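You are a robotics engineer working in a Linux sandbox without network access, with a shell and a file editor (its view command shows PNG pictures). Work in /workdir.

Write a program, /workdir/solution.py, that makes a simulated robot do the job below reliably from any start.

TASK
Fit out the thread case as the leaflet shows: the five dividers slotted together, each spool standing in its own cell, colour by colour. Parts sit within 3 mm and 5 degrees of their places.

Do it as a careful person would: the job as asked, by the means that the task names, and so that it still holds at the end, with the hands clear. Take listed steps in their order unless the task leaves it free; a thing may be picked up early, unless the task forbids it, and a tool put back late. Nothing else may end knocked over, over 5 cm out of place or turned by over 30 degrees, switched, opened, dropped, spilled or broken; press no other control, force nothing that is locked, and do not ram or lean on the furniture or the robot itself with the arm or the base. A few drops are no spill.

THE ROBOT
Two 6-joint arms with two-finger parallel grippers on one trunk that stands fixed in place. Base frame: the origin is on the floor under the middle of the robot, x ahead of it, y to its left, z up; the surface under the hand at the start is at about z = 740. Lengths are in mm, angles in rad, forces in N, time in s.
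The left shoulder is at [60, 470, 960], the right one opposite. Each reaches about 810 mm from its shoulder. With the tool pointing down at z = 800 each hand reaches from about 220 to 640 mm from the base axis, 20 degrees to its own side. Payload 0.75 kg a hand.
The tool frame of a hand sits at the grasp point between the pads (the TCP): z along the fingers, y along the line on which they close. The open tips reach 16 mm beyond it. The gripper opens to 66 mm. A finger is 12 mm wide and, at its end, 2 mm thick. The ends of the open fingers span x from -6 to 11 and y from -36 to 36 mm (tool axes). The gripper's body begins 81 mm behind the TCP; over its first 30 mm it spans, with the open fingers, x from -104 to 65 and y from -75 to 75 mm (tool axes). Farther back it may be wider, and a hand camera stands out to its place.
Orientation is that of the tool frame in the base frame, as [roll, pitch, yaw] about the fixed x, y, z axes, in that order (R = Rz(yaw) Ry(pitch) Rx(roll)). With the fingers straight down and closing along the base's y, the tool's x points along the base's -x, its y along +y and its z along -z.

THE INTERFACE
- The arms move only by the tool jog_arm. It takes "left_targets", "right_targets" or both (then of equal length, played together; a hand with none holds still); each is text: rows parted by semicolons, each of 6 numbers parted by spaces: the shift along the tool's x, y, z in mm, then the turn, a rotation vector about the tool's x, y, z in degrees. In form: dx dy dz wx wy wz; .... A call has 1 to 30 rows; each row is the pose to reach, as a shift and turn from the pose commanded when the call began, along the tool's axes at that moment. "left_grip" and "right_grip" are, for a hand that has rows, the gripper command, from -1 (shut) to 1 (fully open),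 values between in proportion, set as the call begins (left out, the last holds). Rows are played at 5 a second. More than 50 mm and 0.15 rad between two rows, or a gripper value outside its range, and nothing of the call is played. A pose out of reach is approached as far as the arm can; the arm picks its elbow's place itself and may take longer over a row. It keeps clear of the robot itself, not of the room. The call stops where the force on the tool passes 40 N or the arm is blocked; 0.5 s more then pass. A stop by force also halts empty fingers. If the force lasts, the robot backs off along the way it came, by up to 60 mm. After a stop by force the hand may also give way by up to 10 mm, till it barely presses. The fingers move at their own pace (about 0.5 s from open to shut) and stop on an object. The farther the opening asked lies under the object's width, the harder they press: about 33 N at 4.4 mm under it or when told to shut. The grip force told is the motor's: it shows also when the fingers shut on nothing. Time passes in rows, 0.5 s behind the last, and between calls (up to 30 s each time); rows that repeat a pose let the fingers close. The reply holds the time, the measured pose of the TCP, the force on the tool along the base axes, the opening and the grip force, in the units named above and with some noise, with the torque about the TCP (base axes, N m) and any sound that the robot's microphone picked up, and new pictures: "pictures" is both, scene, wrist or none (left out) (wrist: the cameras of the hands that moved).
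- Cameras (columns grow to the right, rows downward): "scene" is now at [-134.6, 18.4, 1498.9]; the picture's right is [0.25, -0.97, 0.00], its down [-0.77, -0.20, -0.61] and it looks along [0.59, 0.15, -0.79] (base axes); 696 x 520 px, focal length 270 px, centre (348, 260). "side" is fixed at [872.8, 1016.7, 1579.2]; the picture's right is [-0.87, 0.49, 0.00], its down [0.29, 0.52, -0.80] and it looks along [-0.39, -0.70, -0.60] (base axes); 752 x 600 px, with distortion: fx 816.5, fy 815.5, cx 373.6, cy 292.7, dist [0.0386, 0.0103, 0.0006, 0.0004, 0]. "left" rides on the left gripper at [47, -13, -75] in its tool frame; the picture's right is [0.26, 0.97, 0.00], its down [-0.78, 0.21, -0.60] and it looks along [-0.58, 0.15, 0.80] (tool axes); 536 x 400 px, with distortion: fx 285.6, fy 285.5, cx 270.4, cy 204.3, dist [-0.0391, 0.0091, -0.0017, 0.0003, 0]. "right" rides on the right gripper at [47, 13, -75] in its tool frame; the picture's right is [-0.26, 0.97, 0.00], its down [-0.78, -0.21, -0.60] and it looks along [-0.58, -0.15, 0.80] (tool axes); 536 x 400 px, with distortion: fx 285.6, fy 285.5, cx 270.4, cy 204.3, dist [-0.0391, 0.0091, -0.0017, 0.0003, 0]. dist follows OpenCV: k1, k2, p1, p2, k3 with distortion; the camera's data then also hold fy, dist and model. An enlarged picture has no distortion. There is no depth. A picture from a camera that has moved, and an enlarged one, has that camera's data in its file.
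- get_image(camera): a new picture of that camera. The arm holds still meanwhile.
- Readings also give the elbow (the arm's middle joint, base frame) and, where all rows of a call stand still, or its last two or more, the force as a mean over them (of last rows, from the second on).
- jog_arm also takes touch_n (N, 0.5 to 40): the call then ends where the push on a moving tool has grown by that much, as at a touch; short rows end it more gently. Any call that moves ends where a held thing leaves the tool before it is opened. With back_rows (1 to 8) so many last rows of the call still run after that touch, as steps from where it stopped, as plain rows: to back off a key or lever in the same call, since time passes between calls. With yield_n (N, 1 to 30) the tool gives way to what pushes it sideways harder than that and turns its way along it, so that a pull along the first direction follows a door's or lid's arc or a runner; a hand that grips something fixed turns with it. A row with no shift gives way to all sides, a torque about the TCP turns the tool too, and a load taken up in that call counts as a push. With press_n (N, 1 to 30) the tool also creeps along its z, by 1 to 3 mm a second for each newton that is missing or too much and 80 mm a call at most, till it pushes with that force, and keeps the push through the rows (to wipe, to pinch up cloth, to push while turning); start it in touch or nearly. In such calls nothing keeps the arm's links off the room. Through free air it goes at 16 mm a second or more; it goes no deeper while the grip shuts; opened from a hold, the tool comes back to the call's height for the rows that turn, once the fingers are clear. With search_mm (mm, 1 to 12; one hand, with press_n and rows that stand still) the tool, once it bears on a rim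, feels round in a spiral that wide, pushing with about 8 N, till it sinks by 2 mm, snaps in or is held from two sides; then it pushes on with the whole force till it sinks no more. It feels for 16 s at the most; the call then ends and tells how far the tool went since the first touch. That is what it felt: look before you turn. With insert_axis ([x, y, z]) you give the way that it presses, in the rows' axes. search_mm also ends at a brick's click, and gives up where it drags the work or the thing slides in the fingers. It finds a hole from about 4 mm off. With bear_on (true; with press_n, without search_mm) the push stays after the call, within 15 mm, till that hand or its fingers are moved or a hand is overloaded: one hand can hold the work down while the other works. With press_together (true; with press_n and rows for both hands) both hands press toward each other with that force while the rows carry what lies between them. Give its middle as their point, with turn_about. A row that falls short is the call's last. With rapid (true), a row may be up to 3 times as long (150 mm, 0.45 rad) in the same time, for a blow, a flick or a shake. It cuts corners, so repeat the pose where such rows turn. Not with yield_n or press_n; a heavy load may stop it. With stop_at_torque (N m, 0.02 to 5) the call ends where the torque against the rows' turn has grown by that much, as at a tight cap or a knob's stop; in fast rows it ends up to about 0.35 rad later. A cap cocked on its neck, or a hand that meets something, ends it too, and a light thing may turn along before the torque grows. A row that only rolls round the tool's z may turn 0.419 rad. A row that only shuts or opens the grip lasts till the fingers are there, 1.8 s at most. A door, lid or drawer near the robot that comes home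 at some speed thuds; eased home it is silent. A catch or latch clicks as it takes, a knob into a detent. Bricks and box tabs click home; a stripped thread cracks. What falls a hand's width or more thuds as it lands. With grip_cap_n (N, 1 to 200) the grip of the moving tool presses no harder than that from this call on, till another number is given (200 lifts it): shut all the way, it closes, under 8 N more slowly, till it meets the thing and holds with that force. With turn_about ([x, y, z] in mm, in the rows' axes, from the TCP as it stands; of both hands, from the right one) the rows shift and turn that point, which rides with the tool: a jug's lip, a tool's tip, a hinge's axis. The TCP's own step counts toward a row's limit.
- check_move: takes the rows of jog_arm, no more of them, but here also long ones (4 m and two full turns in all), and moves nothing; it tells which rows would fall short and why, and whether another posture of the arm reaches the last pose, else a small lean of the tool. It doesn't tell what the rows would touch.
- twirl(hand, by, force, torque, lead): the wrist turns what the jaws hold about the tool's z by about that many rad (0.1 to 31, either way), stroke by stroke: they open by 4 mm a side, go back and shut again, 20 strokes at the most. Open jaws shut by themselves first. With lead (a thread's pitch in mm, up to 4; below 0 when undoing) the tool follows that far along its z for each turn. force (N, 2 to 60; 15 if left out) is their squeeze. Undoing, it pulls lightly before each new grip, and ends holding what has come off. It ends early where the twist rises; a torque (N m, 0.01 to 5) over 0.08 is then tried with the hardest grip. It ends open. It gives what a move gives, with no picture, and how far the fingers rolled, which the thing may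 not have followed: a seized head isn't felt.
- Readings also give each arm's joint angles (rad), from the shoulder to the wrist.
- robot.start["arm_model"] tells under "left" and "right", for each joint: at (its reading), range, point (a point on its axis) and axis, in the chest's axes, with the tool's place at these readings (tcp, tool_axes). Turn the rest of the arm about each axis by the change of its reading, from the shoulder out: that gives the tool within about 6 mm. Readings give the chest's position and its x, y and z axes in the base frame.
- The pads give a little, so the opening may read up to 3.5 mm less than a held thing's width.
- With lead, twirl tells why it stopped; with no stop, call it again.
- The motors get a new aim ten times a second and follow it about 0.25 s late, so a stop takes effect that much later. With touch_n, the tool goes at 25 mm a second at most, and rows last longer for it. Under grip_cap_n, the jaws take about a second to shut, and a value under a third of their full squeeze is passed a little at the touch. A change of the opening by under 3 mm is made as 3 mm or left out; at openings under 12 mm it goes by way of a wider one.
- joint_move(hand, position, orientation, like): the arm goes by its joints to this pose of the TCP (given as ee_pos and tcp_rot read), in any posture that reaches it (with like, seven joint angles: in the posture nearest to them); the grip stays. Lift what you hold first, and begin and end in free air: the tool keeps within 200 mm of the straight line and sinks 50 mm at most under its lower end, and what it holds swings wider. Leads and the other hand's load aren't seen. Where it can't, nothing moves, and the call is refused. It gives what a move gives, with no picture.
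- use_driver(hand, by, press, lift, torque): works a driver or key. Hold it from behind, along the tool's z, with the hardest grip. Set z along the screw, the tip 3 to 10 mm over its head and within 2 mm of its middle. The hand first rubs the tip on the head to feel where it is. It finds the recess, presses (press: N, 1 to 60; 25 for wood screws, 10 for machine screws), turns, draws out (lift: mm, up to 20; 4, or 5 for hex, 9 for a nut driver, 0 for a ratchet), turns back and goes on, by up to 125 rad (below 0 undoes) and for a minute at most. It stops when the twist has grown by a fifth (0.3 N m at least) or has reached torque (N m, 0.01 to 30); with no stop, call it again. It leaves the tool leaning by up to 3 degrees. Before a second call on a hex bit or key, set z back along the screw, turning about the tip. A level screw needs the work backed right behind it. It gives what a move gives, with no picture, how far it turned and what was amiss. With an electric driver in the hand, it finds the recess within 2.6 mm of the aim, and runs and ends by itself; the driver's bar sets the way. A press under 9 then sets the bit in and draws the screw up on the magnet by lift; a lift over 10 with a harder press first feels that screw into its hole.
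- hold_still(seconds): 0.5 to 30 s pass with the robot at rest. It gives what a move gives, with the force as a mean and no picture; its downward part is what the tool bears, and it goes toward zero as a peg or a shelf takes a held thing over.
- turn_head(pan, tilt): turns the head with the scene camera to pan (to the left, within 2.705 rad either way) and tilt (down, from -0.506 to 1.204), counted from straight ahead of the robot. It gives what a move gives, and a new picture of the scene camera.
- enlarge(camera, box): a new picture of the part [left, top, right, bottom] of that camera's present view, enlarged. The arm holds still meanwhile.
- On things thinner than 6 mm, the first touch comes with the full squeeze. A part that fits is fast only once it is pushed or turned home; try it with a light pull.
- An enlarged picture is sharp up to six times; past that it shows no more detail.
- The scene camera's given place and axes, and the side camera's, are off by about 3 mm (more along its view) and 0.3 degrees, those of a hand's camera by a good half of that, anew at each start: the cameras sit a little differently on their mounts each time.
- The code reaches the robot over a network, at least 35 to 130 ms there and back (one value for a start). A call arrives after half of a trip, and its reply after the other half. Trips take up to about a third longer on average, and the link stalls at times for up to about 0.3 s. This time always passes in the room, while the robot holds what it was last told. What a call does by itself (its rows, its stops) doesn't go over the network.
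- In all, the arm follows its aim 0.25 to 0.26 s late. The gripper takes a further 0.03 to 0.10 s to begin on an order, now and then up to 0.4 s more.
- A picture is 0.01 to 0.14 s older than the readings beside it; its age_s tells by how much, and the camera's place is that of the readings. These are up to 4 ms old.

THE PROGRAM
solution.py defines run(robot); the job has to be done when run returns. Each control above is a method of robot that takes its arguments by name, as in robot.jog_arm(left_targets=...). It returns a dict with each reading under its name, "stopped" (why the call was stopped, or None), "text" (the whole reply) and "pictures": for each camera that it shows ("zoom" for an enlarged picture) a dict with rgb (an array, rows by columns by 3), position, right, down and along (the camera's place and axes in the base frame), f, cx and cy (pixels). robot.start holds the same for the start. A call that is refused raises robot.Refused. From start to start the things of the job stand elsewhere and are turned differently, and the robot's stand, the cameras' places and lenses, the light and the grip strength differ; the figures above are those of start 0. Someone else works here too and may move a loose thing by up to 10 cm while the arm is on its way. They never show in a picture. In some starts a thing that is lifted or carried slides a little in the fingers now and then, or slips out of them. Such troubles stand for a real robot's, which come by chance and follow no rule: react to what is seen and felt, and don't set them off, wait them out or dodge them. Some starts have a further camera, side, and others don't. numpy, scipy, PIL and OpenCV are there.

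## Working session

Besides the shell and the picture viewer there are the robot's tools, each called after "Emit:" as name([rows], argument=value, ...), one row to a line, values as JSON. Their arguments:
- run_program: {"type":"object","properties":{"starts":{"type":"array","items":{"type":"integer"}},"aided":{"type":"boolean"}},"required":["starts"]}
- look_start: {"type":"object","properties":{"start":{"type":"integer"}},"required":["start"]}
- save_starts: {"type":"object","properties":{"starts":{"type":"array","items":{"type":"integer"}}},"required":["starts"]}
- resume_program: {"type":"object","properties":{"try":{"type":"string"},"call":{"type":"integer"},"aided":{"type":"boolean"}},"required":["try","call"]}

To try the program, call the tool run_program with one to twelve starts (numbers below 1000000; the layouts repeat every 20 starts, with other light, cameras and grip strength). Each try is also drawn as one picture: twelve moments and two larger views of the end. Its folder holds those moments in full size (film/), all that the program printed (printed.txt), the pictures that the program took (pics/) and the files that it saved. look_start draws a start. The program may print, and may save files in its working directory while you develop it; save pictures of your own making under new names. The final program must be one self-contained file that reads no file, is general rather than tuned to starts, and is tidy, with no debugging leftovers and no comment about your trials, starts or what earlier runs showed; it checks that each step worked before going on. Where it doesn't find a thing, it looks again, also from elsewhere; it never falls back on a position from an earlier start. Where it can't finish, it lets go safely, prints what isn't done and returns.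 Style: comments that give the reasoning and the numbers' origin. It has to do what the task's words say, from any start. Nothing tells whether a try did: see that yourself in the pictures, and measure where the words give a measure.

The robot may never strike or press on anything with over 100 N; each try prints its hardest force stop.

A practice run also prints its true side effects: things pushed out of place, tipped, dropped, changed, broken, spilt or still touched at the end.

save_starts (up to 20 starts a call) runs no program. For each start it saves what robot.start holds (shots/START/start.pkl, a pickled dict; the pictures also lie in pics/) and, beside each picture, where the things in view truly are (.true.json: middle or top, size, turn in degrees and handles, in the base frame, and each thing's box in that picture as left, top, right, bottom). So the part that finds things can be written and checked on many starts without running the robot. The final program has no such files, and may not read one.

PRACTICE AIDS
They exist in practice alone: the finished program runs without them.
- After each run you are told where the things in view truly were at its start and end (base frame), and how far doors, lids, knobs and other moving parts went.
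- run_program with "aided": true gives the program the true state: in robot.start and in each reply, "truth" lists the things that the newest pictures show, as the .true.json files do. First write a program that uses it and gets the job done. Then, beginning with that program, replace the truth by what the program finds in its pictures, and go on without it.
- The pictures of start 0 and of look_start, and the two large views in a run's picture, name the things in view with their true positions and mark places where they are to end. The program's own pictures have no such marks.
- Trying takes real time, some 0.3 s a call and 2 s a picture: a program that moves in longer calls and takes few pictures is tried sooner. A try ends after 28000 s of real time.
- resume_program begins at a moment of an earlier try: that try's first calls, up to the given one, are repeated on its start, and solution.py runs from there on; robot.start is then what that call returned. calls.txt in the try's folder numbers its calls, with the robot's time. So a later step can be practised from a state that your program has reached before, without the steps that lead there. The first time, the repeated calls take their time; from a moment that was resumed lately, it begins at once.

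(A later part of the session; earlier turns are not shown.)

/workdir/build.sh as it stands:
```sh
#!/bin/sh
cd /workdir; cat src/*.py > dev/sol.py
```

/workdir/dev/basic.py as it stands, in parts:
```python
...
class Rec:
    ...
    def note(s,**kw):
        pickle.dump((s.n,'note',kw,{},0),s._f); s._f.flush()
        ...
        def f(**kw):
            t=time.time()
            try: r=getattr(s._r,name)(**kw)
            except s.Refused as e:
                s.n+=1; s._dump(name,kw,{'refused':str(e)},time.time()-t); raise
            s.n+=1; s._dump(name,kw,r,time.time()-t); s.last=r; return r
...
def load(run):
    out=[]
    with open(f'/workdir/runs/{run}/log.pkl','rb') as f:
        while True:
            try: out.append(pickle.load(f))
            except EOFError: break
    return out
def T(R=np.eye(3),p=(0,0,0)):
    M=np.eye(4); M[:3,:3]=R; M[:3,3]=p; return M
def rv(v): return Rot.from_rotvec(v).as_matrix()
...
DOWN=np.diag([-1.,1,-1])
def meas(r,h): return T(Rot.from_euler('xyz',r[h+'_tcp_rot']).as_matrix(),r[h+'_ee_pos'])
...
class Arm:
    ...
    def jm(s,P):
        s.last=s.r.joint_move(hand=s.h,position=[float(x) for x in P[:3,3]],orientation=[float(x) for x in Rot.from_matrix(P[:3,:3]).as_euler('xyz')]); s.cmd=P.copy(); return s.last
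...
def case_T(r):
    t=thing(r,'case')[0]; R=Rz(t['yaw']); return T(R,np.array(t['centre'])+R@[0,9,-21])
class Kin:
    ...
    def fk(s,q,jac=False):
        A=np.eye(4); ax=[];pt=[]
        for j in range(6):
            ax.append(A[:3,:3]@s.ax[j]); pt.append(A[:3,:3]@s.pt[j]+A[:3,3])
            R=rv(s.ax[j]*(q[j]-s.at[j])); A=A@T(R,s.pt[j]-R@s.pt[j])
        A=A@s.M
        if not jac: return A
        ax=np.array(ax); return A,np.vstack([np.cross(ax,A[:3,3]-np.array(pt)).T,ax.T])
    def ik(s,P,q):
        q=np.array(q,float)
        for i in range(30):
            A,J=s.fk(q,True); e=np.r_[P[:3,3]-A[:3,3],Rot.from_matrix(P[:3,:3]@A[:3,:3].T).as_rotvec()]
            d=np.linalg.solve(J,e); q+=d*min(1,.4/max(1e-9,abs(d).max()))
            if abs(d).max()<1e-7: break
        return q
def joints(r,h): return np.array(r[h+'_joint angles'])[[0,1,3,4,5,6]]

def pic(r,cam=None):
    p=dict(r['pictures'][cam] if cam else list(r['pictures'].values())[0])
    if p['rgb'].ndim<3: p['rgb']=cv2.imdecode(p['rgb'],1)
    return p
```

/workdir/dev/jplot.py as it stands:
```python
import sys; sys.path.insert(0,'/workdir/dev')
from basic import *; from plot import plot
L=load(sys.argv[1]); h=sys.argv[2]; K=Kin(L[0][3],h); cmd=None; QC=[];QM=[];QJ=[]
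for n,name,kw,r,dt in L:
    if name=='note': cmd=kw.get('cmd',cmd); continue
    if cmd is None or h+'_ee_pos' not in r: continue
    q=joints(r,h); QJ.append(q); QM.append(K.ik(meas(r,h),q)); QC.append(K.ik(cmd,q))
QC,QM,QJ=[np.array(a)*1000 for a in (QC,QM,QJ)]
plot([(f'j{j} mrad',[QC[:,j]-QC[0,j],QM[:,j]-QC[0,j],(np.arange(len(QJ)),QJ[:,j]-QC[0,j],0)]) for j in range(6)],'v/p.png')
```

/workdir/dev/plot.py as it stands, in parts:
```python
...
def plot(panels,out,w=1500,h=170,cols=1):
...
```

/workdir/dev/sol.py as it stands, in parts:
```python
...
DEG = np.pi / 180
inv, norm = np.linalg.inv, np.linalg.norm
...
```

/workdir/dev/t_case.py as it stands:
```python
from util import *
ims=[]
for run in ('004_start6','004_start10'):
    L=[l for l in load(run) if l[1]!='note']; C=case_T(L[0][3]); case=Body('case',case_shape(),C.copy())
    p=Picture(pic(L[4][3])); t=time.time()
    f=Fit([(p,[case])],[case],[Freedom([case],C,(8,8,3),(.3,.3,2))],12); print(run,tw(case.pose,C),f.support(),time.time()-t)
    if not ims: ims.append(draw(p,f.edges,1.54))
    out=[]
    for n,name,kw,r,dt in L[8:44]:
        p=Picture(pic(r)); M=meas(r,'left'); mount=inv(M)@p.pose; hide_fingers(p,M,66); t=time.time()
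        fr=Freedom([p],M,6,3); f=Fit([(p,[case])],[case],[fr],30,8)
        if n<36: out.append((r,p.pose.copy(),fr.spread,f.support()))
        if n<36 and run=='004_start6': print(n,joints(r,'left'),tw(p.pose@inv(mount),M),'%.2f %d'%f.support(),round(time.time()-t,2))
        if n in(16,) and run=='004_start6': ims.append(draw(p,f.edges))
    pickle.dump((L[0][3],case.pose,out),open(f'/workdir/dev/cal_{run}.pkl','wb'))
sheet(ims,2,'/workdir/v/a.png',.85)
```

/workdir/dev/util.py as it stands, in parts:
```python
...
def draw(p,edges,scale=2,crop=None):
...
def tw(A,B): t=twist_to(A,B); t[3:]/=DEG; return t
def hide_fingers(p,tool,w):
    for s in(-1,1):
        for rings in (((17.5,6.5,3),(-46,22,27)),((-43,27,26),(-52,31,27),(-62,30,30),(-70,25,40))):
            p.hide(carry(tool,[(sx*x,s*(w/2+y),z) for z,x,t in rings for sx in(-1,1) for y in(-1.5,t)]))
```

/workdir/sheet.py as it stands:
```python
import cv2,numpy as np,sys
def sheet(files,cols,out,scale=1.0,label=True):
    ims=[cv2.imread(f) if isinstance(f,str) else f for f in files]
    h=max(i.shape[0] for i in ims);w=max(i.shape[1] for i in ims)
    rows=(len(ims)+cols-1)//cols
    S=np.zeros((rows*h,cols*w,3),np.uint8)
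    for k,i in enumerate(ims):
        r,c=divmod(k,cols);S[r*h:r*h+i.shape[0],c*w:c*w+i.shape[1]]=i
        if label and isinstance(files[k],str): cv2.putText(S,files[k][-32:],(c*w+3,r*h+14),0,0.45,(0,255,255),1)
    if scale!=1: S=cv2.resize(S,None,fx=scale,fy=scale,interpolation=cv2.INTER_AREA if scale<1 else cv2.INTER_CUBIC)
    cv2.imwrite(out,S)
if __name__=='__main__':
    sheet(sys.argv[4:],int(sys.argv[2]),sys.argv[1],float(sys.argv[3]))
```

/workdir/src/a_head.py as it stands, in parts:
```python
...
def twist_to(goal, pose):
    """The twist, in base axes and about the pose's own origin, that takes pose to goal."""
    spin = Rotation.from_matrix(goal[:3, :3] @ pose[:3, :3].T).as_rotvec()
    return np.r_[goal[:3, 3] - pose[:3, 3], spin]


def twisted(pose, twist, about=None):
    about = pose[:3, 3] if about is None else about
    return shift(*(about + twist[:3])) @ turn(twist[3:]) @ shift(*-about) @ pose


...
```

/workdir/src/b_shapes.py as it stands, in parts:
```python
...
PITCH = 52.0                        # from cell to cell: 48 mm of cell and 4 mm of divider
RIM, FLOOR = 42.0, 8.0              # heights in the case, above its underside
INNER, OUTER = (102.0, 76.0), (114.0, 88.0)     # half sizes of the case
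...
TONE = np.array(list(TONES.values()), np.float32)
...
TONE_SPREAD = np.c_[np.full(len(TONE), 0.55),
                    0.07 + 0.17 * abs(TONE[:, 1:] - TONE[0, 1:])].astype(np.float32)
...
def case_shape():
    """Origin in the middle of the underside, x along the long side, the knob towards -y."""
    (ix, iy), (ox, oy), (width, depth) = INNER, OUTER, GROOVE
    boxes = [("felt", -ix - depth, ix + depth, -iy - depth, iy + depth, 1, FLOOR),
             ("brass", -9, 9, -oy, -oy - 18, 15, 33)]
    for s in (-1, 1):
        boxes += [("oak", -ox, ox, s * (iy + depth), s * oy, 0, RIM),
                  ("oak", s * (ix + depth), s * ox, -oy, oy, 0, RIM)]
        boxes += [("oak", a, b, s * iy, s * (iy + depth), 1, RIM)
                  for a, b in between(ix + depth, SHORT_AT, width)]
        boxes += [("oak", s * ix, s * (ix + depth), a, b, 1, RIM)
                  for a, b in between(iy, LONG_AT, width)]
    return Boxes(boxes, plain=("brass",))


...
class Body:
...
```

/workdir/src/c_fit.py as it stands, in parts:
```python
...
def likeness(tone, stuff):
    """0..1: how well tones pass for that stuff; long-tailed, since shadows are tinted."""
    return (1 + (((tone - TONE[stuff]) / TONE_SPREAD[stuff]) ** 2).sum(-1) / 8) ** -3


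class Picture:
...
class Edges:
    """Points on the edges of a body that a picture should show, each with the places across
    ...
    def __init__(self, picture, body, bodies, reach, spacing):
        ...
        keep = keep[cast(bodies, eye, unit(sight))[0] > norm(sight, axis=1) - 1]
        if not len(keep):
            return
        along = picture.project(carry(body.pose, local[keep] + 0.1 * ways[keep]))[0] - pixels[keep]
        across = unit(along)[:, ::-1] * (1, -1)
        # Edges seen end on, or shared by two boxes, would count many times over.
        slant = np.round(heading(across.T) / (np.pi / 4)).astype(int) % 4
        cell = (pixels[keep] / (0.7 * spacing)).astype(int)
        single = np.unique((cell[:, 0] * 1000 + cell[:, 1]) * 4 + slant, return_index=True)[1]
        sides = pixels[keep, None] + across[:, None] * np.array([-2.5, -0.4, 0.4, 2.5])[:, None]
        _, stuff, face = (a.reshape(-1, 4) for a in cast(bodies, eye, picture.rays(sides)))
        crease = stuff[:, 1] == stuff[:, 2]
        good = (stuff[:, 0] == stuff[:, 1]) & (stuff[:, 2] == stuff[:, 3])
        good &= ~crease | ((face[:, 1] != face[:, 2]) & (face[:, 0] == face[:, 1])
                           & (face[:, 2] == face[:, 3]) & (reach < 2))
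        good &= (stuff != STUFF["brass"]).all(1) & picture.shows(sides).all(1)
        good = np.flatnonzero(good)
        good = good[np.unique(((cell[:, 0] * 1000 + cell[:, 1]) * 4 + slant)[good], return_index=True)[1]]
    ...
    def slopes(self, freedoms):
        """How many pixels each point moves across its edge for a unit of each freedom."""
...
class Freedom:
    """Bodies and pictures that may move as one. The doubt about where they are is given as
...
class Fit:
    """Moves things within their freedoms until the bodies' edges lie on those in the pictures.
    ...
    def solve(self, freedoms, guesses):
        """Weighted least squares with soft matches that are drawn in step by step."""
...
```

View /workdir/v/a.png

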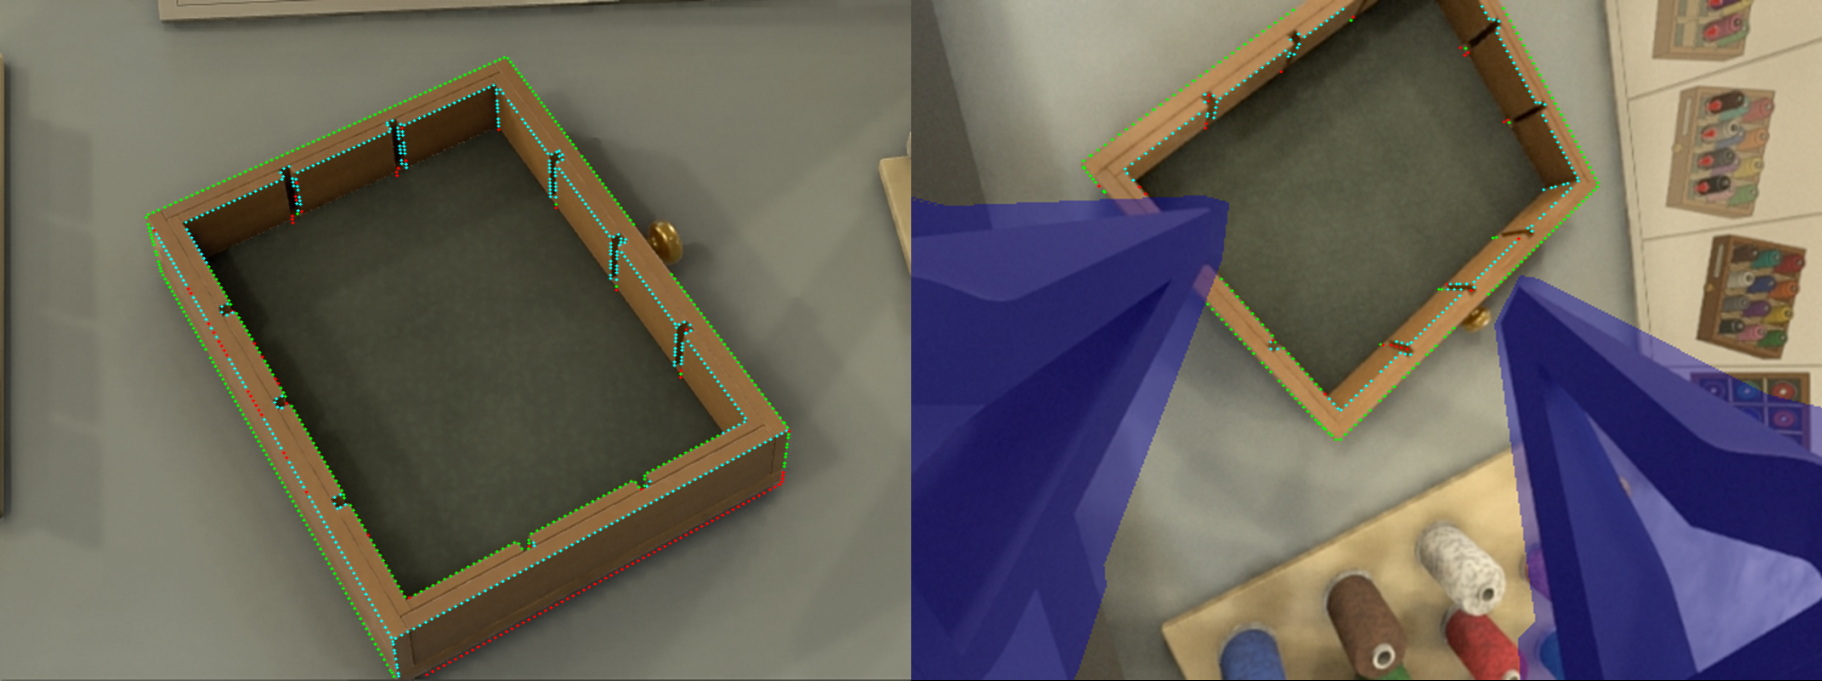

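```bash
cd /workdir; python3 - <<'E'
s=open('src/b_shapes.py').read()
s=s.replace('s * (iy + depth), 1, RIM)','s * (iy + depth), FLOOR, RIM)').replace('a, b, 1, RIM)','a, b, FLOOR, RIM)')
open('src/b_shapes.py','w').write(s)
E
./build.sh; cat >> dev/util.py <<'E'
def edge_resid(fits,fold=(1,1,0),minn=25,name=None,reach=1.9):
    """mean 3D offset of each class of box edges"""
    from collections import defaultdict
    D=defaultdict(list)
    for p,body,bodies in fits:
        e=Edges(p,body,bodies,reach,3)
        if not e.count: continue
        J=e.slopes([Freedom([body],body.pose,1,0)]); k=(e.weight*np.exp(-.5*(e.place/e.reach[:,None])**2)).argmax(1); i=np.arange(e.count)
        vals=[np.unique(np.round(np.r_[body.shape.low[:,a],body.shape.high[:,a]].astype(float),2)) for a in range(3)]
        for l,j,s,w,c in zip(e.local,J,e.place[i,k],e.weight[i,k],e.crease):
            if w<.15: continue
            ax=abs(j).argmin(); sg=np.where(np.array(fold)>0,np.sign(l)+(l==0),1)
            key=tuple('*' if a==ax else round(float(l[a]*sg[a]),1) for a in range(3))
            D[key].append(np.r_[j*sg,s,c])
    for key in sorted(D,key=str):
        A=np.array(D[key])
        if len(A)<minn: continue
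        w=np.ones(len(A))
        for it in range(8):
            H=(A[:,:3].T*w)@A[:,:3]+np.eye(3)*3; x=np.linalg.solve(H,(A[:,:3].T*w)@A[:,3]); r=A[:,3]-A[:,:3]@x; w=1/(1+(r/.7)**2)
        print(key,len(A),'crease %.1f'%A[:,4].mean(),'off',x,'mad px %.2f'%np.median(abs(r)))
E
cat > dev/t_arm.py <<'E'
from util import *
import sys
def feats(K,q,dq):
    A,J=K.fk(q,True)
    # gravity torque: point masses at elbow, wrist centre, gripper
    ax=J[3:].T; tau=np.zeros(6); B=np.eye(4); pts=[]
    for j in range(6):
        pts.append(B[:3,:3]@K.pt[j]+B[:3,3]); R=basic.rv(K.ax[j]*(q[j]-K.at[j])); B=B@basic.T(R,K.pt[j]-R@K.pt[j])
    for m,P,last in ((1.3,pts[2],2),(1.0,pts[4],3),(.9,A[:3,3]-110*A[:3,2],5)):
        for j in range(last): tau[j]+=np.cross(P-pts[j],[0,0,-9.81*m/1000])@ax[j]
    return A,J,tau
for run in sys.argv[1:]:
    h='left'
    start,C,out=pickle.load(open(f'cal_{run}.pkl','rb')); K=Kin(start,h)
    Ms=[inv(meas(r,h))@Picture(pic(r)).pose for r,*_ in out]; Rs=[meas(r,h)[:3,:3] for r,*_ in out]
    A=np.vstack([np.c_[np.eye(3),R.T] for R in Rs]); b=np.concatenate([M[:3,3] for M in Ms]); x,res=np.linalg.lstsq(A,b,rcond=None)[:2]; print('mount+world',x,np.sqrt(res/len(b)), np.std([tw(M,Ms[0]) for M in Ms],0))
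    mount=Ms[0].copy(); mount[:3,3]=x[:3]
    for use in ('off base mount','off base mount sag','off base mount sag sign','off base mount sag dir','off base mount sag gain','off base mount sag sign gain dir'):
        rows=[];y=[];qp=None;W=[]
        for r,cam,S,sup in out:
            M=meas(r,h); q=K.ik(M,joints(r,h)); dq=q-qp if qp is not None else 0*q; qp=q
            _,J,tau=feats(K,q,dq); F=[]
            if 'off' in use: F.append(J*.02)
            if 'sag' in use: F.append(J*tau*[0,.003,.003,.02,.02,0])
            if 'sign' in use: F.append(J*np.tanh(tau/.1)*[0,0,0,.01,.01,0])
            if 'dir' in use: F.append(J*np.sign(dq)*.01)
            if 'gain' in use: F.append(J*(q-[.9,.5,1.3,0,1.4,0])*.01)
            if 'base' in use: F.append(np.eye(6)*[3,3,3,.005,.005,.005])
            if 'mount' in use: F.append(np.kron(np.eye(2),M[:3,:3])*[1,1,1,.003,.003,.003])
            rows.append(np.hstack(F)); y.append(twist_to(cam@inv(mount),M)); W.append(np.linalg.cholesky(inv(S*.1+np.diag([.1,.1,.1,.0005,.0005,.0005])**2)).T)
        A=np.vstack([w@r for w,r in zip(W,rows)]); b=np.concatenate([w@v for w,v in zip(W,y)]); x=np.linalg.solve(A.T@A+np.eye(A.shape[1]),A.T@b)
        res=np.array([v-r@x for r,v in zip(rows,y)]); res[:,3:]/=DEG
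        print(use,'rms',res.std(0),'chi',((A@x-b)**2).mean().round(2))
    print(x.reshape(-1,6)); print('meas sd',np.mean([np.sqrt(np.diag(o[2])) for o in out],0)/[1,1,1,DEG,DEG,DEG])
E
cd dev; python3 t_case.py >/dev/null; python3 t_arm.py 004_start6 004_start10; python3 - <<'E'
from util import *
fits=[]
for run in ('004_start6','004_start10'):
    start,C,out=pickle.load(open(f'cal_{run}.pkl','rb')); case=Body('case',case_shape(),C)
    for r,cam,S,sup in out:
        p=Picture(pic(r)); hide_fingers(p,meas(r,'left'),66); p.pose=cam; fits.append((p,case,[case]))
edge_resid(fits,minn=100)
E
```

```text
mount+world [ 47.07 -12.46 -75.4   -0.57  -0.45   0.59] [0.16] [0.53 0.51 0.29 0.07 0.06 0.05]
off base mount rms [1.3  1.38 0.62 0.5  0.45 0.1 ] chi 16.64
off base mount sag rms [1.15 1.37 0.58 0.49 0.4  0.1 ] chi 13.69
off base mount sag sign rms [1.15 1.37 0.58 0.49 0.4  0.1 ] chi 13.68
off base mount sag dir rms [1.14 1.37 0.61 0.49 0.4  0.1 ] chi 13.48
off base mount sag gain rms [1.14 1.38 0.58 0.49 0.39 0.11] chi 12.63
off base mount sag sign gain dir rms [1.13 1.39 0.6  0.49 0.39 0.11] chi 12.52
[[ 0.18 -0.16  0.59  0.02 -1.19 -0.59]
 [ 0.    0.35 -1.16  0.44  1.44  0.  ]
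 [ 0.    0.    0.   -0.04 -0.06  0.  ]
 [-0.    0.02 -0.   -0.   -0.03  0.02]
 [-0.5  -1.61 -0.52 -0.88  0.19 -0.  ]
 [-1.42  0.59  1.04 -0.86  0.32  0.51]
 [ 3.43  0.96  0.86  1.    0.7   0.09]]
meas sd [0.91 0.97 0.57 0.29 0.26 0.1 ]
mount+world [ 47.65 -12.6  -75.08   0.23   0.75   0.52] [0.17] [0.53 0.47 0.28 0.05 0.05 0.04]
off base mount rms [2.37 1.74 1.02 0.62 0.71 0.25] chi 26.8
off base mount sag rms [2.35 1.74 0.95 0.62 0.71 0.25] chi 25.85
off base mount sag sign rms [2.34 1.74 0.95 0.61 0.72 0.25] chi 25.83
off base mount sag dir rms [2.33 1.75 0.94 0.61 0.72 0.23] chi 25.6
off base mount sag gain rms [2.35 1.73 0.93 0.62 0.71 0.25] chi 25.1
off base mount sag sign gain dir rms [2.34 1.75 0.93 0.61 0.71 0.25] chi 24.91
[[ 1.34 -0.38  0.96 -3.94  0.14 -1.26]
 [ 0.    0.42 -1.74 -1.33  0.42  0.  ]
 [ 0.    0.    0.   -0.03  0.01  0.  ]
 [ 0.02  0.03  0.01  0.03 -0.03  0.05]
 [-0.04 -1.    0.07 -2.21  0.15  0.01]
 [-1.4  -0.5   0.96  1.08  0.91 -0.47]
 [-3.15 -0.5  -0.05  0.69 -0.22  0.19]]
meas sd [1.03 0.89 0.56 0.27 0.28 0.11]
('*', 23.5, 42.0) 233 crease 1.0 off [0.   0.17 0.06] mad px 0.24
('*', 28.5, 42.0) 214 crease 1.0 off [-0.   -0.14 -0.08] mad px 0.18
('*', 76.0, 42.0) 5466 crease 0.9 off [ 0.    0.03 -0.15] mad px 0.20
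('*', 76.0, 8.0) 4445 crease 0.0 off [-0.   -0.02  3.38] mad px 0.32
('*', 81.0, 42.0) 393 crease 1.0 off [ 0.    0.15 -0.16] mad px 0.25
('*', 88.0, 0.0) 995 crease 0.0 off [-0.    0.08  1.  ] mad px 0.12
('*', 88.0, 42.0) 6711 crease 0.1 off [-0.   -0.08 -0.1 ] mad px 0.19
(102.0, '*', 42.0) 4144 crease 0.9 off [ 0.09 -0.    0.  ] mad px 0.13
(102.0, '*', 8.0) 2830 crease 0.0 off [ 0.08 -0.    3.58] mad px 0.40
(102.0, 23.5, '*') 392 crease 0.7 off [0.24 0.05 0.  ] mad px 0.44
(102.0, 28.5, '*') 380 crease 0.8 off [ 0.3  -0.04  0.  ] mad px 0.36
(102.0, 76.0, '*') 540 crease 1.0 off [ 0.14 -0.09 -0.  ] mad px 0.24
(107.0, '*', 42.0) 221 crease 1.0 off [ 0.2  -0.    0.03] mad px 0.18
(107.0, 23.5, '*') 130 crease 1.0 off [0.01 0.08 0.  ] mad px 1.02
(107.0, 28.5, '*') 124 crease 1.0 off [ 0.45 -0.21  0.  ] mad px 0.79
(114.0, '*', 0.0) 275 crease 0.0 off [-0.17  0.    0.32] mad px 0.28
(114.0, '*', 42.0) 4918 crease 0.1 off [-0.24 -0.    0.07] mad px 0.17
(114.0, 88.0, '*') 229 crease 0.0 off [-0.13  0.11  0.  ] mad px 0.37
(2.5, '*', 42.0) 292 crease 1.0 off [-0.1  -0.   -0.26] mad px 0.23
(2.5, 76.0, '*') 400 crease 0.8 off [-0.08  0.17  0.  ] mad px 0.23
(2.5, 81.0, '*') 161 crease 1.0 off [-0.01  0.24 -0.  ] mad px 0.78
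(49.5, '*', 42.0) 264 crease 1.0 off [ 0.14 -0.   -0.09] mad px 0.20
(49.5, 76.0, '*') 302 crease 0.6 off [ 0.08  0.18 -0.  ] mad px 0.28
(54.5, '*', 42.0) 240 crease 1.0 off [ 0.01 -0.   -0.16] mad px 0.17
(54.5, 76.0, '*') 359 crease 0.8 off [0.02 0.16 0.  ] mad px 0.26
(54.5, 81.0, '*') 152 crease 1.0 off [-0.4   0.32 -0.  ] mad px 0.88
```

```bash
cd /workdir; sed -i 's/RIM, FLOOR = 42.0, 8.0 /RIM, FLOOR = 42.0, 12.0/' src/b_shapes.py; python3 - <<'E'
s=open('src/c_fit.py').read()
s=s.replace('''    return (1 + (((tone - TONE[stuff]) / TONE_SPREAD[stuff]) ** 2).sum(-1) / 8) ** -3''','''    expected = TONE[stuff]
    off = tone - expected
    # The 6 that is added before the log makes a colour paler in deep shade.
    pale = (1 - 6 * np.exp(-tone[..., :1])) / (1 - 6 * np.exp(-expected[..., :1]))
    off[..., 1:] += expected[..., 1:] * (1 - pale)
    return (1 + ((off / TONE_SPREAD[stuff]) ** 2).sum(-1) / 8) ** -3''')
s=s.replace("        single = np.unique((cell[:, 0] * 1000 + cell[:, 1]) * 4 + slant, return_index=True)[1]\n","")
open('src/c_fit.py','w').write(s)
E
for po in 0.0 0.5; do sed -i "s/^PIXEL_ORIGIN = .*/PIXEL_ORIGIN = $po/" src/c_fit.py; ./build.sh; (cd dev; python3 t_case.py |tail -3; python3 t_arm.py 004_start6 004_start10 | grep -v '^ *\['); done
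```

```text
34 [ 1.19  0.55  1.12 -0.23  1.38  2.8 ] [-2.96 -6.01  0.56 -1.7   0.05 -0.91] 0.90 271 0.06
35 [ 0.97  0.3   1.7  -0.02  0.81  2.93] [-1.17 -6.31  1.61 -1.24 -0.75 -0.59] 0.84 279 0.07
004_start10 [-3.08  1.44  1.39  0.03  0.   -0.46] (np.float64(0.7277070063694268), 457) 0.10902523994445801
mount+world [ 47.07 -12.46 -75.4   -0.57  -0.45   0.59] [0.16] [0.53 0.51 0.29 0.07 0.06 0.05]
off base mount rms [0.42 0.32 0.36 0.12 0.14 0.08] chi 2.74
off base mount sag rms [0.32 0.33 0.35 0.12 0.1  0.07] chi 2.11
off base mount sag sign rms [0.32 0.33 0.35 0.12 0.1  0.07] chi 2.11
off base mount sag dir rms [0.31 0.33 0.35 0.12 0.1  0.08] chi 2.07
off base mount sag gain rms [0.31 0.34 0.32 0.12 0.09 0.07] chi 1.79
off base mount sag sign gain dir rms [0.31 0.34 0.32 0.12 0.09 0.07] chi 1.76
meas sd [0.88 0.95 0.56 0.27 0.25 0.1 ]
mount+world [ 47.65 -12.6  -75.08   0.23   0.75   0.52] [0.17] [0.53 0.47 0.28 0.05 0.05 0.04]
off base mount rms [0.76 0.94 0.54 0.23 0.2  0.16] chi 9.82
off base mount sag rms [0.7  0.94 0.53 0.22 0.18 0.16] chi 9.31
off base mount sag sign rms [0.7  0.94 0.53 0.22 0.18 0.16] chi 9.31
off base mount sag dir rms [0.69 0.92 0.53 0.22 0.18 0.16] chi 9.14
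off base mount sag gain rms [0.67 0.93 0.51 0.22 0.18 0.16] chi 8.86
off base mount sag sign gain dir rms [0.66 0.92 0.51 0.22 0.18 0.16] chi 8.77
meas sd [0.97 0.85 0.55 0.25 0.25 0.11]
34 [ 1.19  0.55  1.12 -0.23  1.38  2.8 ] [-2.92 -6.16  0.21 -1.78 -0.03 -0.98] 0.91 271 0.07
35 [ 0.97  0.3   1.7  -0.02  0.81  2.93] [-0.94 -6.52  1.32 -1.29 -0.77 -0.62] 0.84 280 0.08
004_start10 [-3.29  1.17  1.21  0.01  0.02 -0.47] (np.float64(0.7277070063694268), 457) 0.11302065849304199
mount+world [ 47.07 -12.46 -75.4   -0.57  -0.45   0.59] [0.16] [0.53 0.51 0.29 0.07 0.06 0.05]
off base mount rms [0.41 0.32 0.35 0.12 0.14 0.08] chi 2.7
off base mount sag rms [0.31 0.33 0.35 0.12 0.1  0.08] chi 2.08
off base mount sag sign rms [0.31 0.32 0.35 0.12 0.1  0.08] chi 2.08
off base mount sag dir rms [0.3  0.33 0.35 0.12 0.1  0.08] chi 2.04
off base mount sag gain rms [0.3  0.33 0.33 0.12 0.09 0.07] chi 1.78
off base mount sag sign gain dir rms [0.3  0.33 0.33 0.12 0.09 0.07] chi 1.76
meas sd [0.88 0.94 0.56 0.27 0.25 0.1 ]
mount+world [ 47.65 -12.6  -75.08   0.23   0.75   0.52] [0.17] [0.53 0.47 0.28 0.05 0.05 0.04]
off base mount rms [0.75 0.94 0.52 0.23 0.2  0.16] chi 9.61
off base mount sag rms [0.68 0.94 0.51 0.22 0.17 0.15] chi 9.09
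off base mount sag sign rms [0.68 0.94 0.51 0.22 0.17 0.15] chi 9.09
off base mount sag dir rms [0.67 0.92 0.51 0.22 0.17 0.16] chi 8.91
off base mount sag gain rms [0.66 0.92 0.5  0.22 0.17 0.15] chi 8.74
off base mount sag sign gain dir rms [0.65 0.91 0.5  0.22 0.17 0.15] chi 8.63
meas sd [0.97 0.85 0.55 0.25 0.25 0.11]
```

```bash
cd /workdir
cd dev; python3 - <<'E'
from util import *
import glob,json
L=load('003_start0'); C=case_T(L[0][3]); case=Body('case',case_shape(),C.copy()); K=Kin(L[0][3],'left')
files=sorted(glob.glob('/workdir/runs/003_start0/pics/*_left.png')); js={tuple(json.load(open(f[:-3]+'json'))['position']):f for f in files}
out=[];E=None;Q=[]
for n,name,kw,r,dt in L:
    if 'left' not in r.get('pictures',{}): continue
    d=dict(r['pictures']['left']); f=js.get(tuple(d['position']))
    if f is None: continue
    d['rgb']=cv2.imread(f)[...,::-1]; p=Picture(d); M=meas(r,'left')
    if n==0: mount=inv(M)@p.pose
    p.pose=M@mount; hide_fingers(p,M,r['left_width'])
    fr=Freedom([p],M,10,5); ft=Fit([(p,[case])],[case],[fr],20,8)
    if n>=6:
        q=K.ik(M,joints(r,'left')); out.append(tw(p.pose@inv(mount),M)); Q.append(np.r_[q,K.ik(p.pose@inv(mount),q)-q]*1000)
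out=np.array(out);Q=np.array(Q); print(out.mean(0),out.std(0)); print(Q[:,6:].mean(0),Q[:,6:].std(0))
plot([(f'j{j} enc/10, true-enc',[(Q[:,j]-Q[0,j])/10,Q[:,6+j]-Q[:,6+j].mean()]) for j in range(6)],'/workdir/v/p.png',w=700,h=170,cols=2)
E
```

```text
Traceback (most recent call last):
  File "<stdin>", line 10, in <module>
  File "/workdir/dev/basic.py", line 35, in meas
    def meas(r,h): return T(Rot.from_euler('xyz',r[h+'_tcp_rot']).as_matrix(),r[h+'_ee_pos'])
                                                 ~^^^^^^^^^^^^^^
KeyError: 'left_tcp_rot'
```

View /workdir/v/p.png

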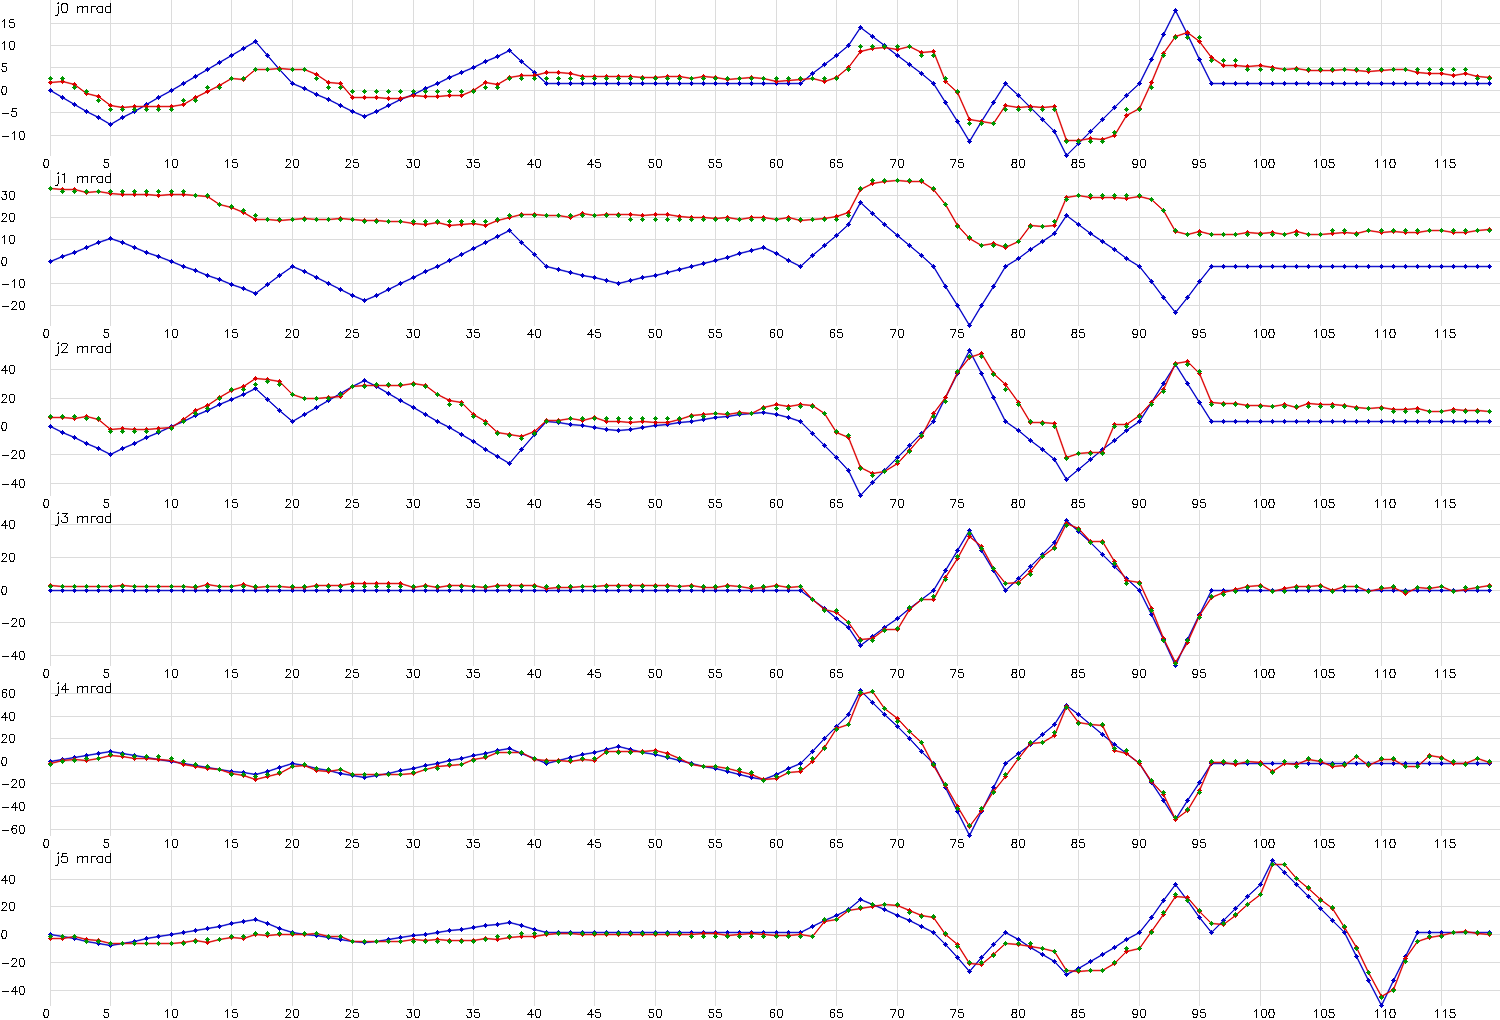

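```bash
cd /workdir/dev; rm -f ../v/*.png; python3 - <<'E'
from util import *
import glob,json
L=load('003_start0'); C=case_T(L[0][3]); case=Body('case',case_shape(),C.copy()); K=Kin(L[0][3],'left')
files=sorted(glob.glob('/workdir/runs/003_start0/pics/*_left.png')); js={tuple(json.load(open(f[:-3]+'json'))['position']):f for f in files}
out=[];E=None;Q=[]
for n,name,kw,r,dt in L:
    if 'left' not in r.get('pictures',{}) or name=='get_image': continue
    d=dict(r['pictures']['left']); f=js.get(tuple(d['position']))
    if f is None: continue
    d['rgb']=cv2.imread(f)[...,::-1]; p=Picture(d); M=meas(r,'left')
    if n==0: mount=inv(M)@p.pose
    p.pose=M@mount; hide_fingers(p,M,r['left_width'])
    fr=Freedom([p],M,10,5); ft=Fit([(p,[case])],[case],[fr],20,8)
    if n>=6:
        q=K.ik(M,joints(r,'left')); out.append(tw(p.pose@inv(mount),M)); Q.append(np.r_[q,K.ik(p.pose@inv(mount),q)-q]*1000)
out=np.array(out);Q=np.array(Q); print(out.mean(0),out.std(0)); print(Q[:,6:].mean(0),Q[:,6:].std(0))
plot([(f'j{j} enc/10, true-enc',[(Q[:,j]-Q[0,j])/10,Q[:,6+j]-Q[:,6+j].mean()]) for j in range(6)],'/workdir/v/p.png',w=600,h=150,cols=2)
E
```

```text
[ 4.24  5.63 -1.04  2.06  1.29 -2.24] [1.06 1.43 1.41 0.24 0.16 0.05]
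[-10.7   24.67 -40.52  -7.75  57.99 -46.87] [0.62 1.89 7.81 1.19 3.55 1.25]
```

View /workdir/v/p.png

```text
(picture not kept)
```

```bash
cd /workdir; cat >> dev/util.py <<'E'
def grav(K,q):
    A,J=K.fk(q,True); ax=J[3:].T; tau=np.zeros(6); B=np.eye(4); pts=[]
    for j in range(6):
        pts.append(B[:3,:3]@K.pt[j]+B[:3,3]); R=basic.rv(K.ax[j]*(q[j]-K.at[j])); B=B@basic.T(R,K.pt[j]-R@K.pt[j])
    for m,P,last in ((1.3,pts[2],2),(1.0,pts[4],3),(.9,A[:3,3]-110*A[:3,2],5)):
        for j in range(last): tau[j]+=np.cross(P-pts[j],[0,0,-9.81*m/1000])@ax[j]
    return tau
E
cd dev; python3 - <<'E'
from util import *
for run in ('004_start6','004_start10'):
    L=load(run); K=Kin(L[0][3],'left'); cmd=None; D=[];qp=None
    for n,name,kw,r,dt in L:
        if name=='note': cmd=kw['cmd']; continue
        if name!='jog_arm' or n>43: continue
        q=K.ik(meas(r,'left'),joints(r,'left')); qc=K.ik(cmd,q)
        if qp is not None:
            before=K.ik(twisted(cmd,twist_to(cp,cmd)*.1),qc); D.append((q-qc,grav(K,q),np.sign(qc-before)))
        qp=q; cp=cmd
    D=np.array(D)
    for j in range(6):
        A=np.c_[np.ones(len(D)),D[:,1,j],-D[:,2,j],-D[:,2,j]*abs(D[:,1,j])]; x=np.linalg.lstsq(A,D[:,0,j]*1000,rcond=1e-3)[0]
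        print(run,j,x,'res',np.median(abs(A@x-D[:,0,j]*1000)).round(1),'tau',D[:,1,j].min().round(1),D[:,1,j].max().round(1))
E
cd ..; cat > solution.py <<'E'
import sys; sys.path.insert(0,'/workdir/dev')
from basic import *
def run(robot):
    r=Rec(robot); L=Arm(r,'left'); R=Arm(r,'right'); K=Kin(r.start,'left')
    R.jm(T(DOWN,[250,-600,1050]))
    P=T(DOWN,[380,60,880]); L.jm(P); q0=K.ik(P,joints(L.last,'left'))
    def rows(Q,**kw):
        Ps=[K.fk(q) for q in Q]; r.note(cmd=Ps[-1]); return L.rows(Ps,**kw)
    r.note(cmd=P)
    for i in range(8): r.hold_still(seconds=.5)
    for i in range(6): rows([q0])
    d=np.array([5,13,11,3,6,7])/1000
    for a in list(np.arange(0,3,.15))+list(np.arange(3,-2,-.15)): rows([q0+a*d])
    rng=np.random.default_rng(0)
    for pat in ([2,-1.8,1.6,-1.4,1.2,-1,.8,-.6,0],[3,-2.7,2.4,-2.1,1.8,-1.5,1.2,-.9,0],[1.5,1.5,-1.3,-1.3,1.1,1.1,-.9,-.9,.7,.7,0]):
        for i in range(14):
            q=q0+d*rng.uniform(-1,1,6); rows([q+a*d for a in pat])
E
```

```text
004_start6 0 [7.27 0.   9.13 0.  ] res 10.8 tau 0.0 0.0
004_start6 1 [4.47 1.47 2.03 0.93] res 2.3 tau 2.7 13.9
004_start6 2 [ 6.53  0.98 -6.92  3.21] res 4.2 tau 4.8 5.6
004_start6 3 [ -14.84  180.01   39.82 -291.61] res 8.6 tau -0.4 0.4
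004_start6 4 [ -6.6  -58.03  -4.3  100.09] res 5.0 tau -0.3 0.3
004_start6 5 [24.74  0.   29.85  0.  ] res 6.8 tau 0.0 0.0
004_start10 0 [0.59 0.   1.3  0.  ] res 2.0 tau 0.0 0.0
004_start10 1 [4.74 1.36 2.07 0.85] res 2.6 tau 2.7 14.3
004_start10 2 [-30.38   7.48  13.79  -1.42] res 5.1 tau 4.6 5.8
004_start10 3 [ 0.54 11.    2.72 -1.55] res 1.7 tau -0.4 0.5
004_start10 4 [ -1.24  10.79   1.73 -10.08] res 3.6 tau -0.3 0.3
004_start10 5 [-0.22  0.    4.35  0.  ] res 2.7 tau 0.0 0.0
```

Emit:
run_program(starts=[6])

```text
start 6: the program crashed; ended at 98 s after 85 calls; force stops 0; side effects: none; picture: runs/005_start6/film.png
truly, at the start (base frame, mm): thread case middle [365.0, 48.0, 761.0], turned 31.0 degrees; long divider middle [385.0, 423.0, 763.0], turned 10.0 degrees; long divider middle [410.0, 281.0, 763.0], turned 10.0 degrees; short divider middle [391.0, 388.0, 763.0], turned 10.0 degrees; short divider middle [397.0, 352.0, 763.0], turned 10.0 degrees; short divider middle [403.0, 317.0, 763.0], turned 10.0 degrees; cotton spool middle [382.0, -250.0, 778.0], turned -81.0 degrees; cotton spool middle [258.0, -337.0, 778.0], turned -81.0 degrees; cotton spool middle [475.0, -161.0, 778.0], turned -177.0 degrees; cotton spool middle [315.0, -260.0, 778.0], turned -81.0 degrees; cotton spool middle [460.0, -307.0, 778.0], turned -81.0 degrees; cotton spool middle [238.0, -203.0, 778.0], turned -81.0 degrees; cotton spool middle [325.0, -327.0, 778.0], turned -81.0 degrees; cotton spool middle [453.0, -229.0, 778.0], turned -149.0 degrees; cotton spool middle [305.0, -193.0, 778.0], turned -81.0 degrees; cotton spool middle [372.0, -182.0, 778.0], turned -81.0 degrees
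truly, at the end (base frame, mm): thread case middle [365.0, 48.0, 761.0], turned 31.0 degrees; long divider middle [385.0, 423.0, 763.0], turned 10.0 degrees; long divider middle [410.0, 281.0, 763.0], turned 10.0 degrees; short divider middle [391.0, 388.0, 763.0], turned 10.0 degrees; short divider middle [397.0, 352.0, 763.0], turned 10.0 degrees; short divider middle [403.0, 317.0, 763.0], turned 10.0 degrees; cotton spool middle [382.0, -250.0, 778.0], turned -81.0 degrees; cotton spool middle [258.0, -337.0, 778.0], turned -81.0 degrees; cotton spool middle [475.0, -161.0, 778.0], turned -177.0 degrees; cotton spool middle [315.0, -260.0, 778.0], turned -81.0 degrees; cotton spool middle [460.0, -307.0, 778.0], turned -81.0 degrees; cotton spool middle [238.0, -203.0, 778.0], turned -81.0 degrees; cotton spool middle [325.0, -327.0, 778.0], turned -81.0 degrees; cotton spool middle [453.0, -229.0, 778.0], turned -149.0 degrees; cotton spool middle [305.0, -193.0, 778.0], turned -81.0 degrees; cotton spool middle [372.0, -182.0, 778.0], turned -81.0 degrees
Traceback (most recent call last):
  File "solution.py", line 17, in run
    q=q0+d*rng.uniform(-1,1,6); rows([q+a*d for a in pat])
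                                ~~~~^^^^^^^^^^^^^^^^^^^^^^
  File "solution.py", line 8, in rows
    Ps=[K.fk(q) for q in Q]; r.note(cmd=Ps[-1]); return L.rows(Ps,**kw)
                                                        ~~~~~~^^^^^^^^^
  File "/workdir/dev/basic.py", line 47, in rows
    s.last=s.r.jog_arm(**kw); s.cmd=Ps[-1].copy(); return s.last
           ~~~~~~~~~~~^^^^^^
  File "/workdir/dev/basic.py", line 16, in f
    try: r=getattr(s._r,name)(**kw)
           ~~~~~~~~~~~~~~~~~~^^^^^^
Refused: row 2 steps farther than a row can; nothing moved
```

```bash
cd /workdir; rm -f v/*.png; python3 dev/jplot.py $(ls runs | tail -1) left
```

```text
(no output)
```

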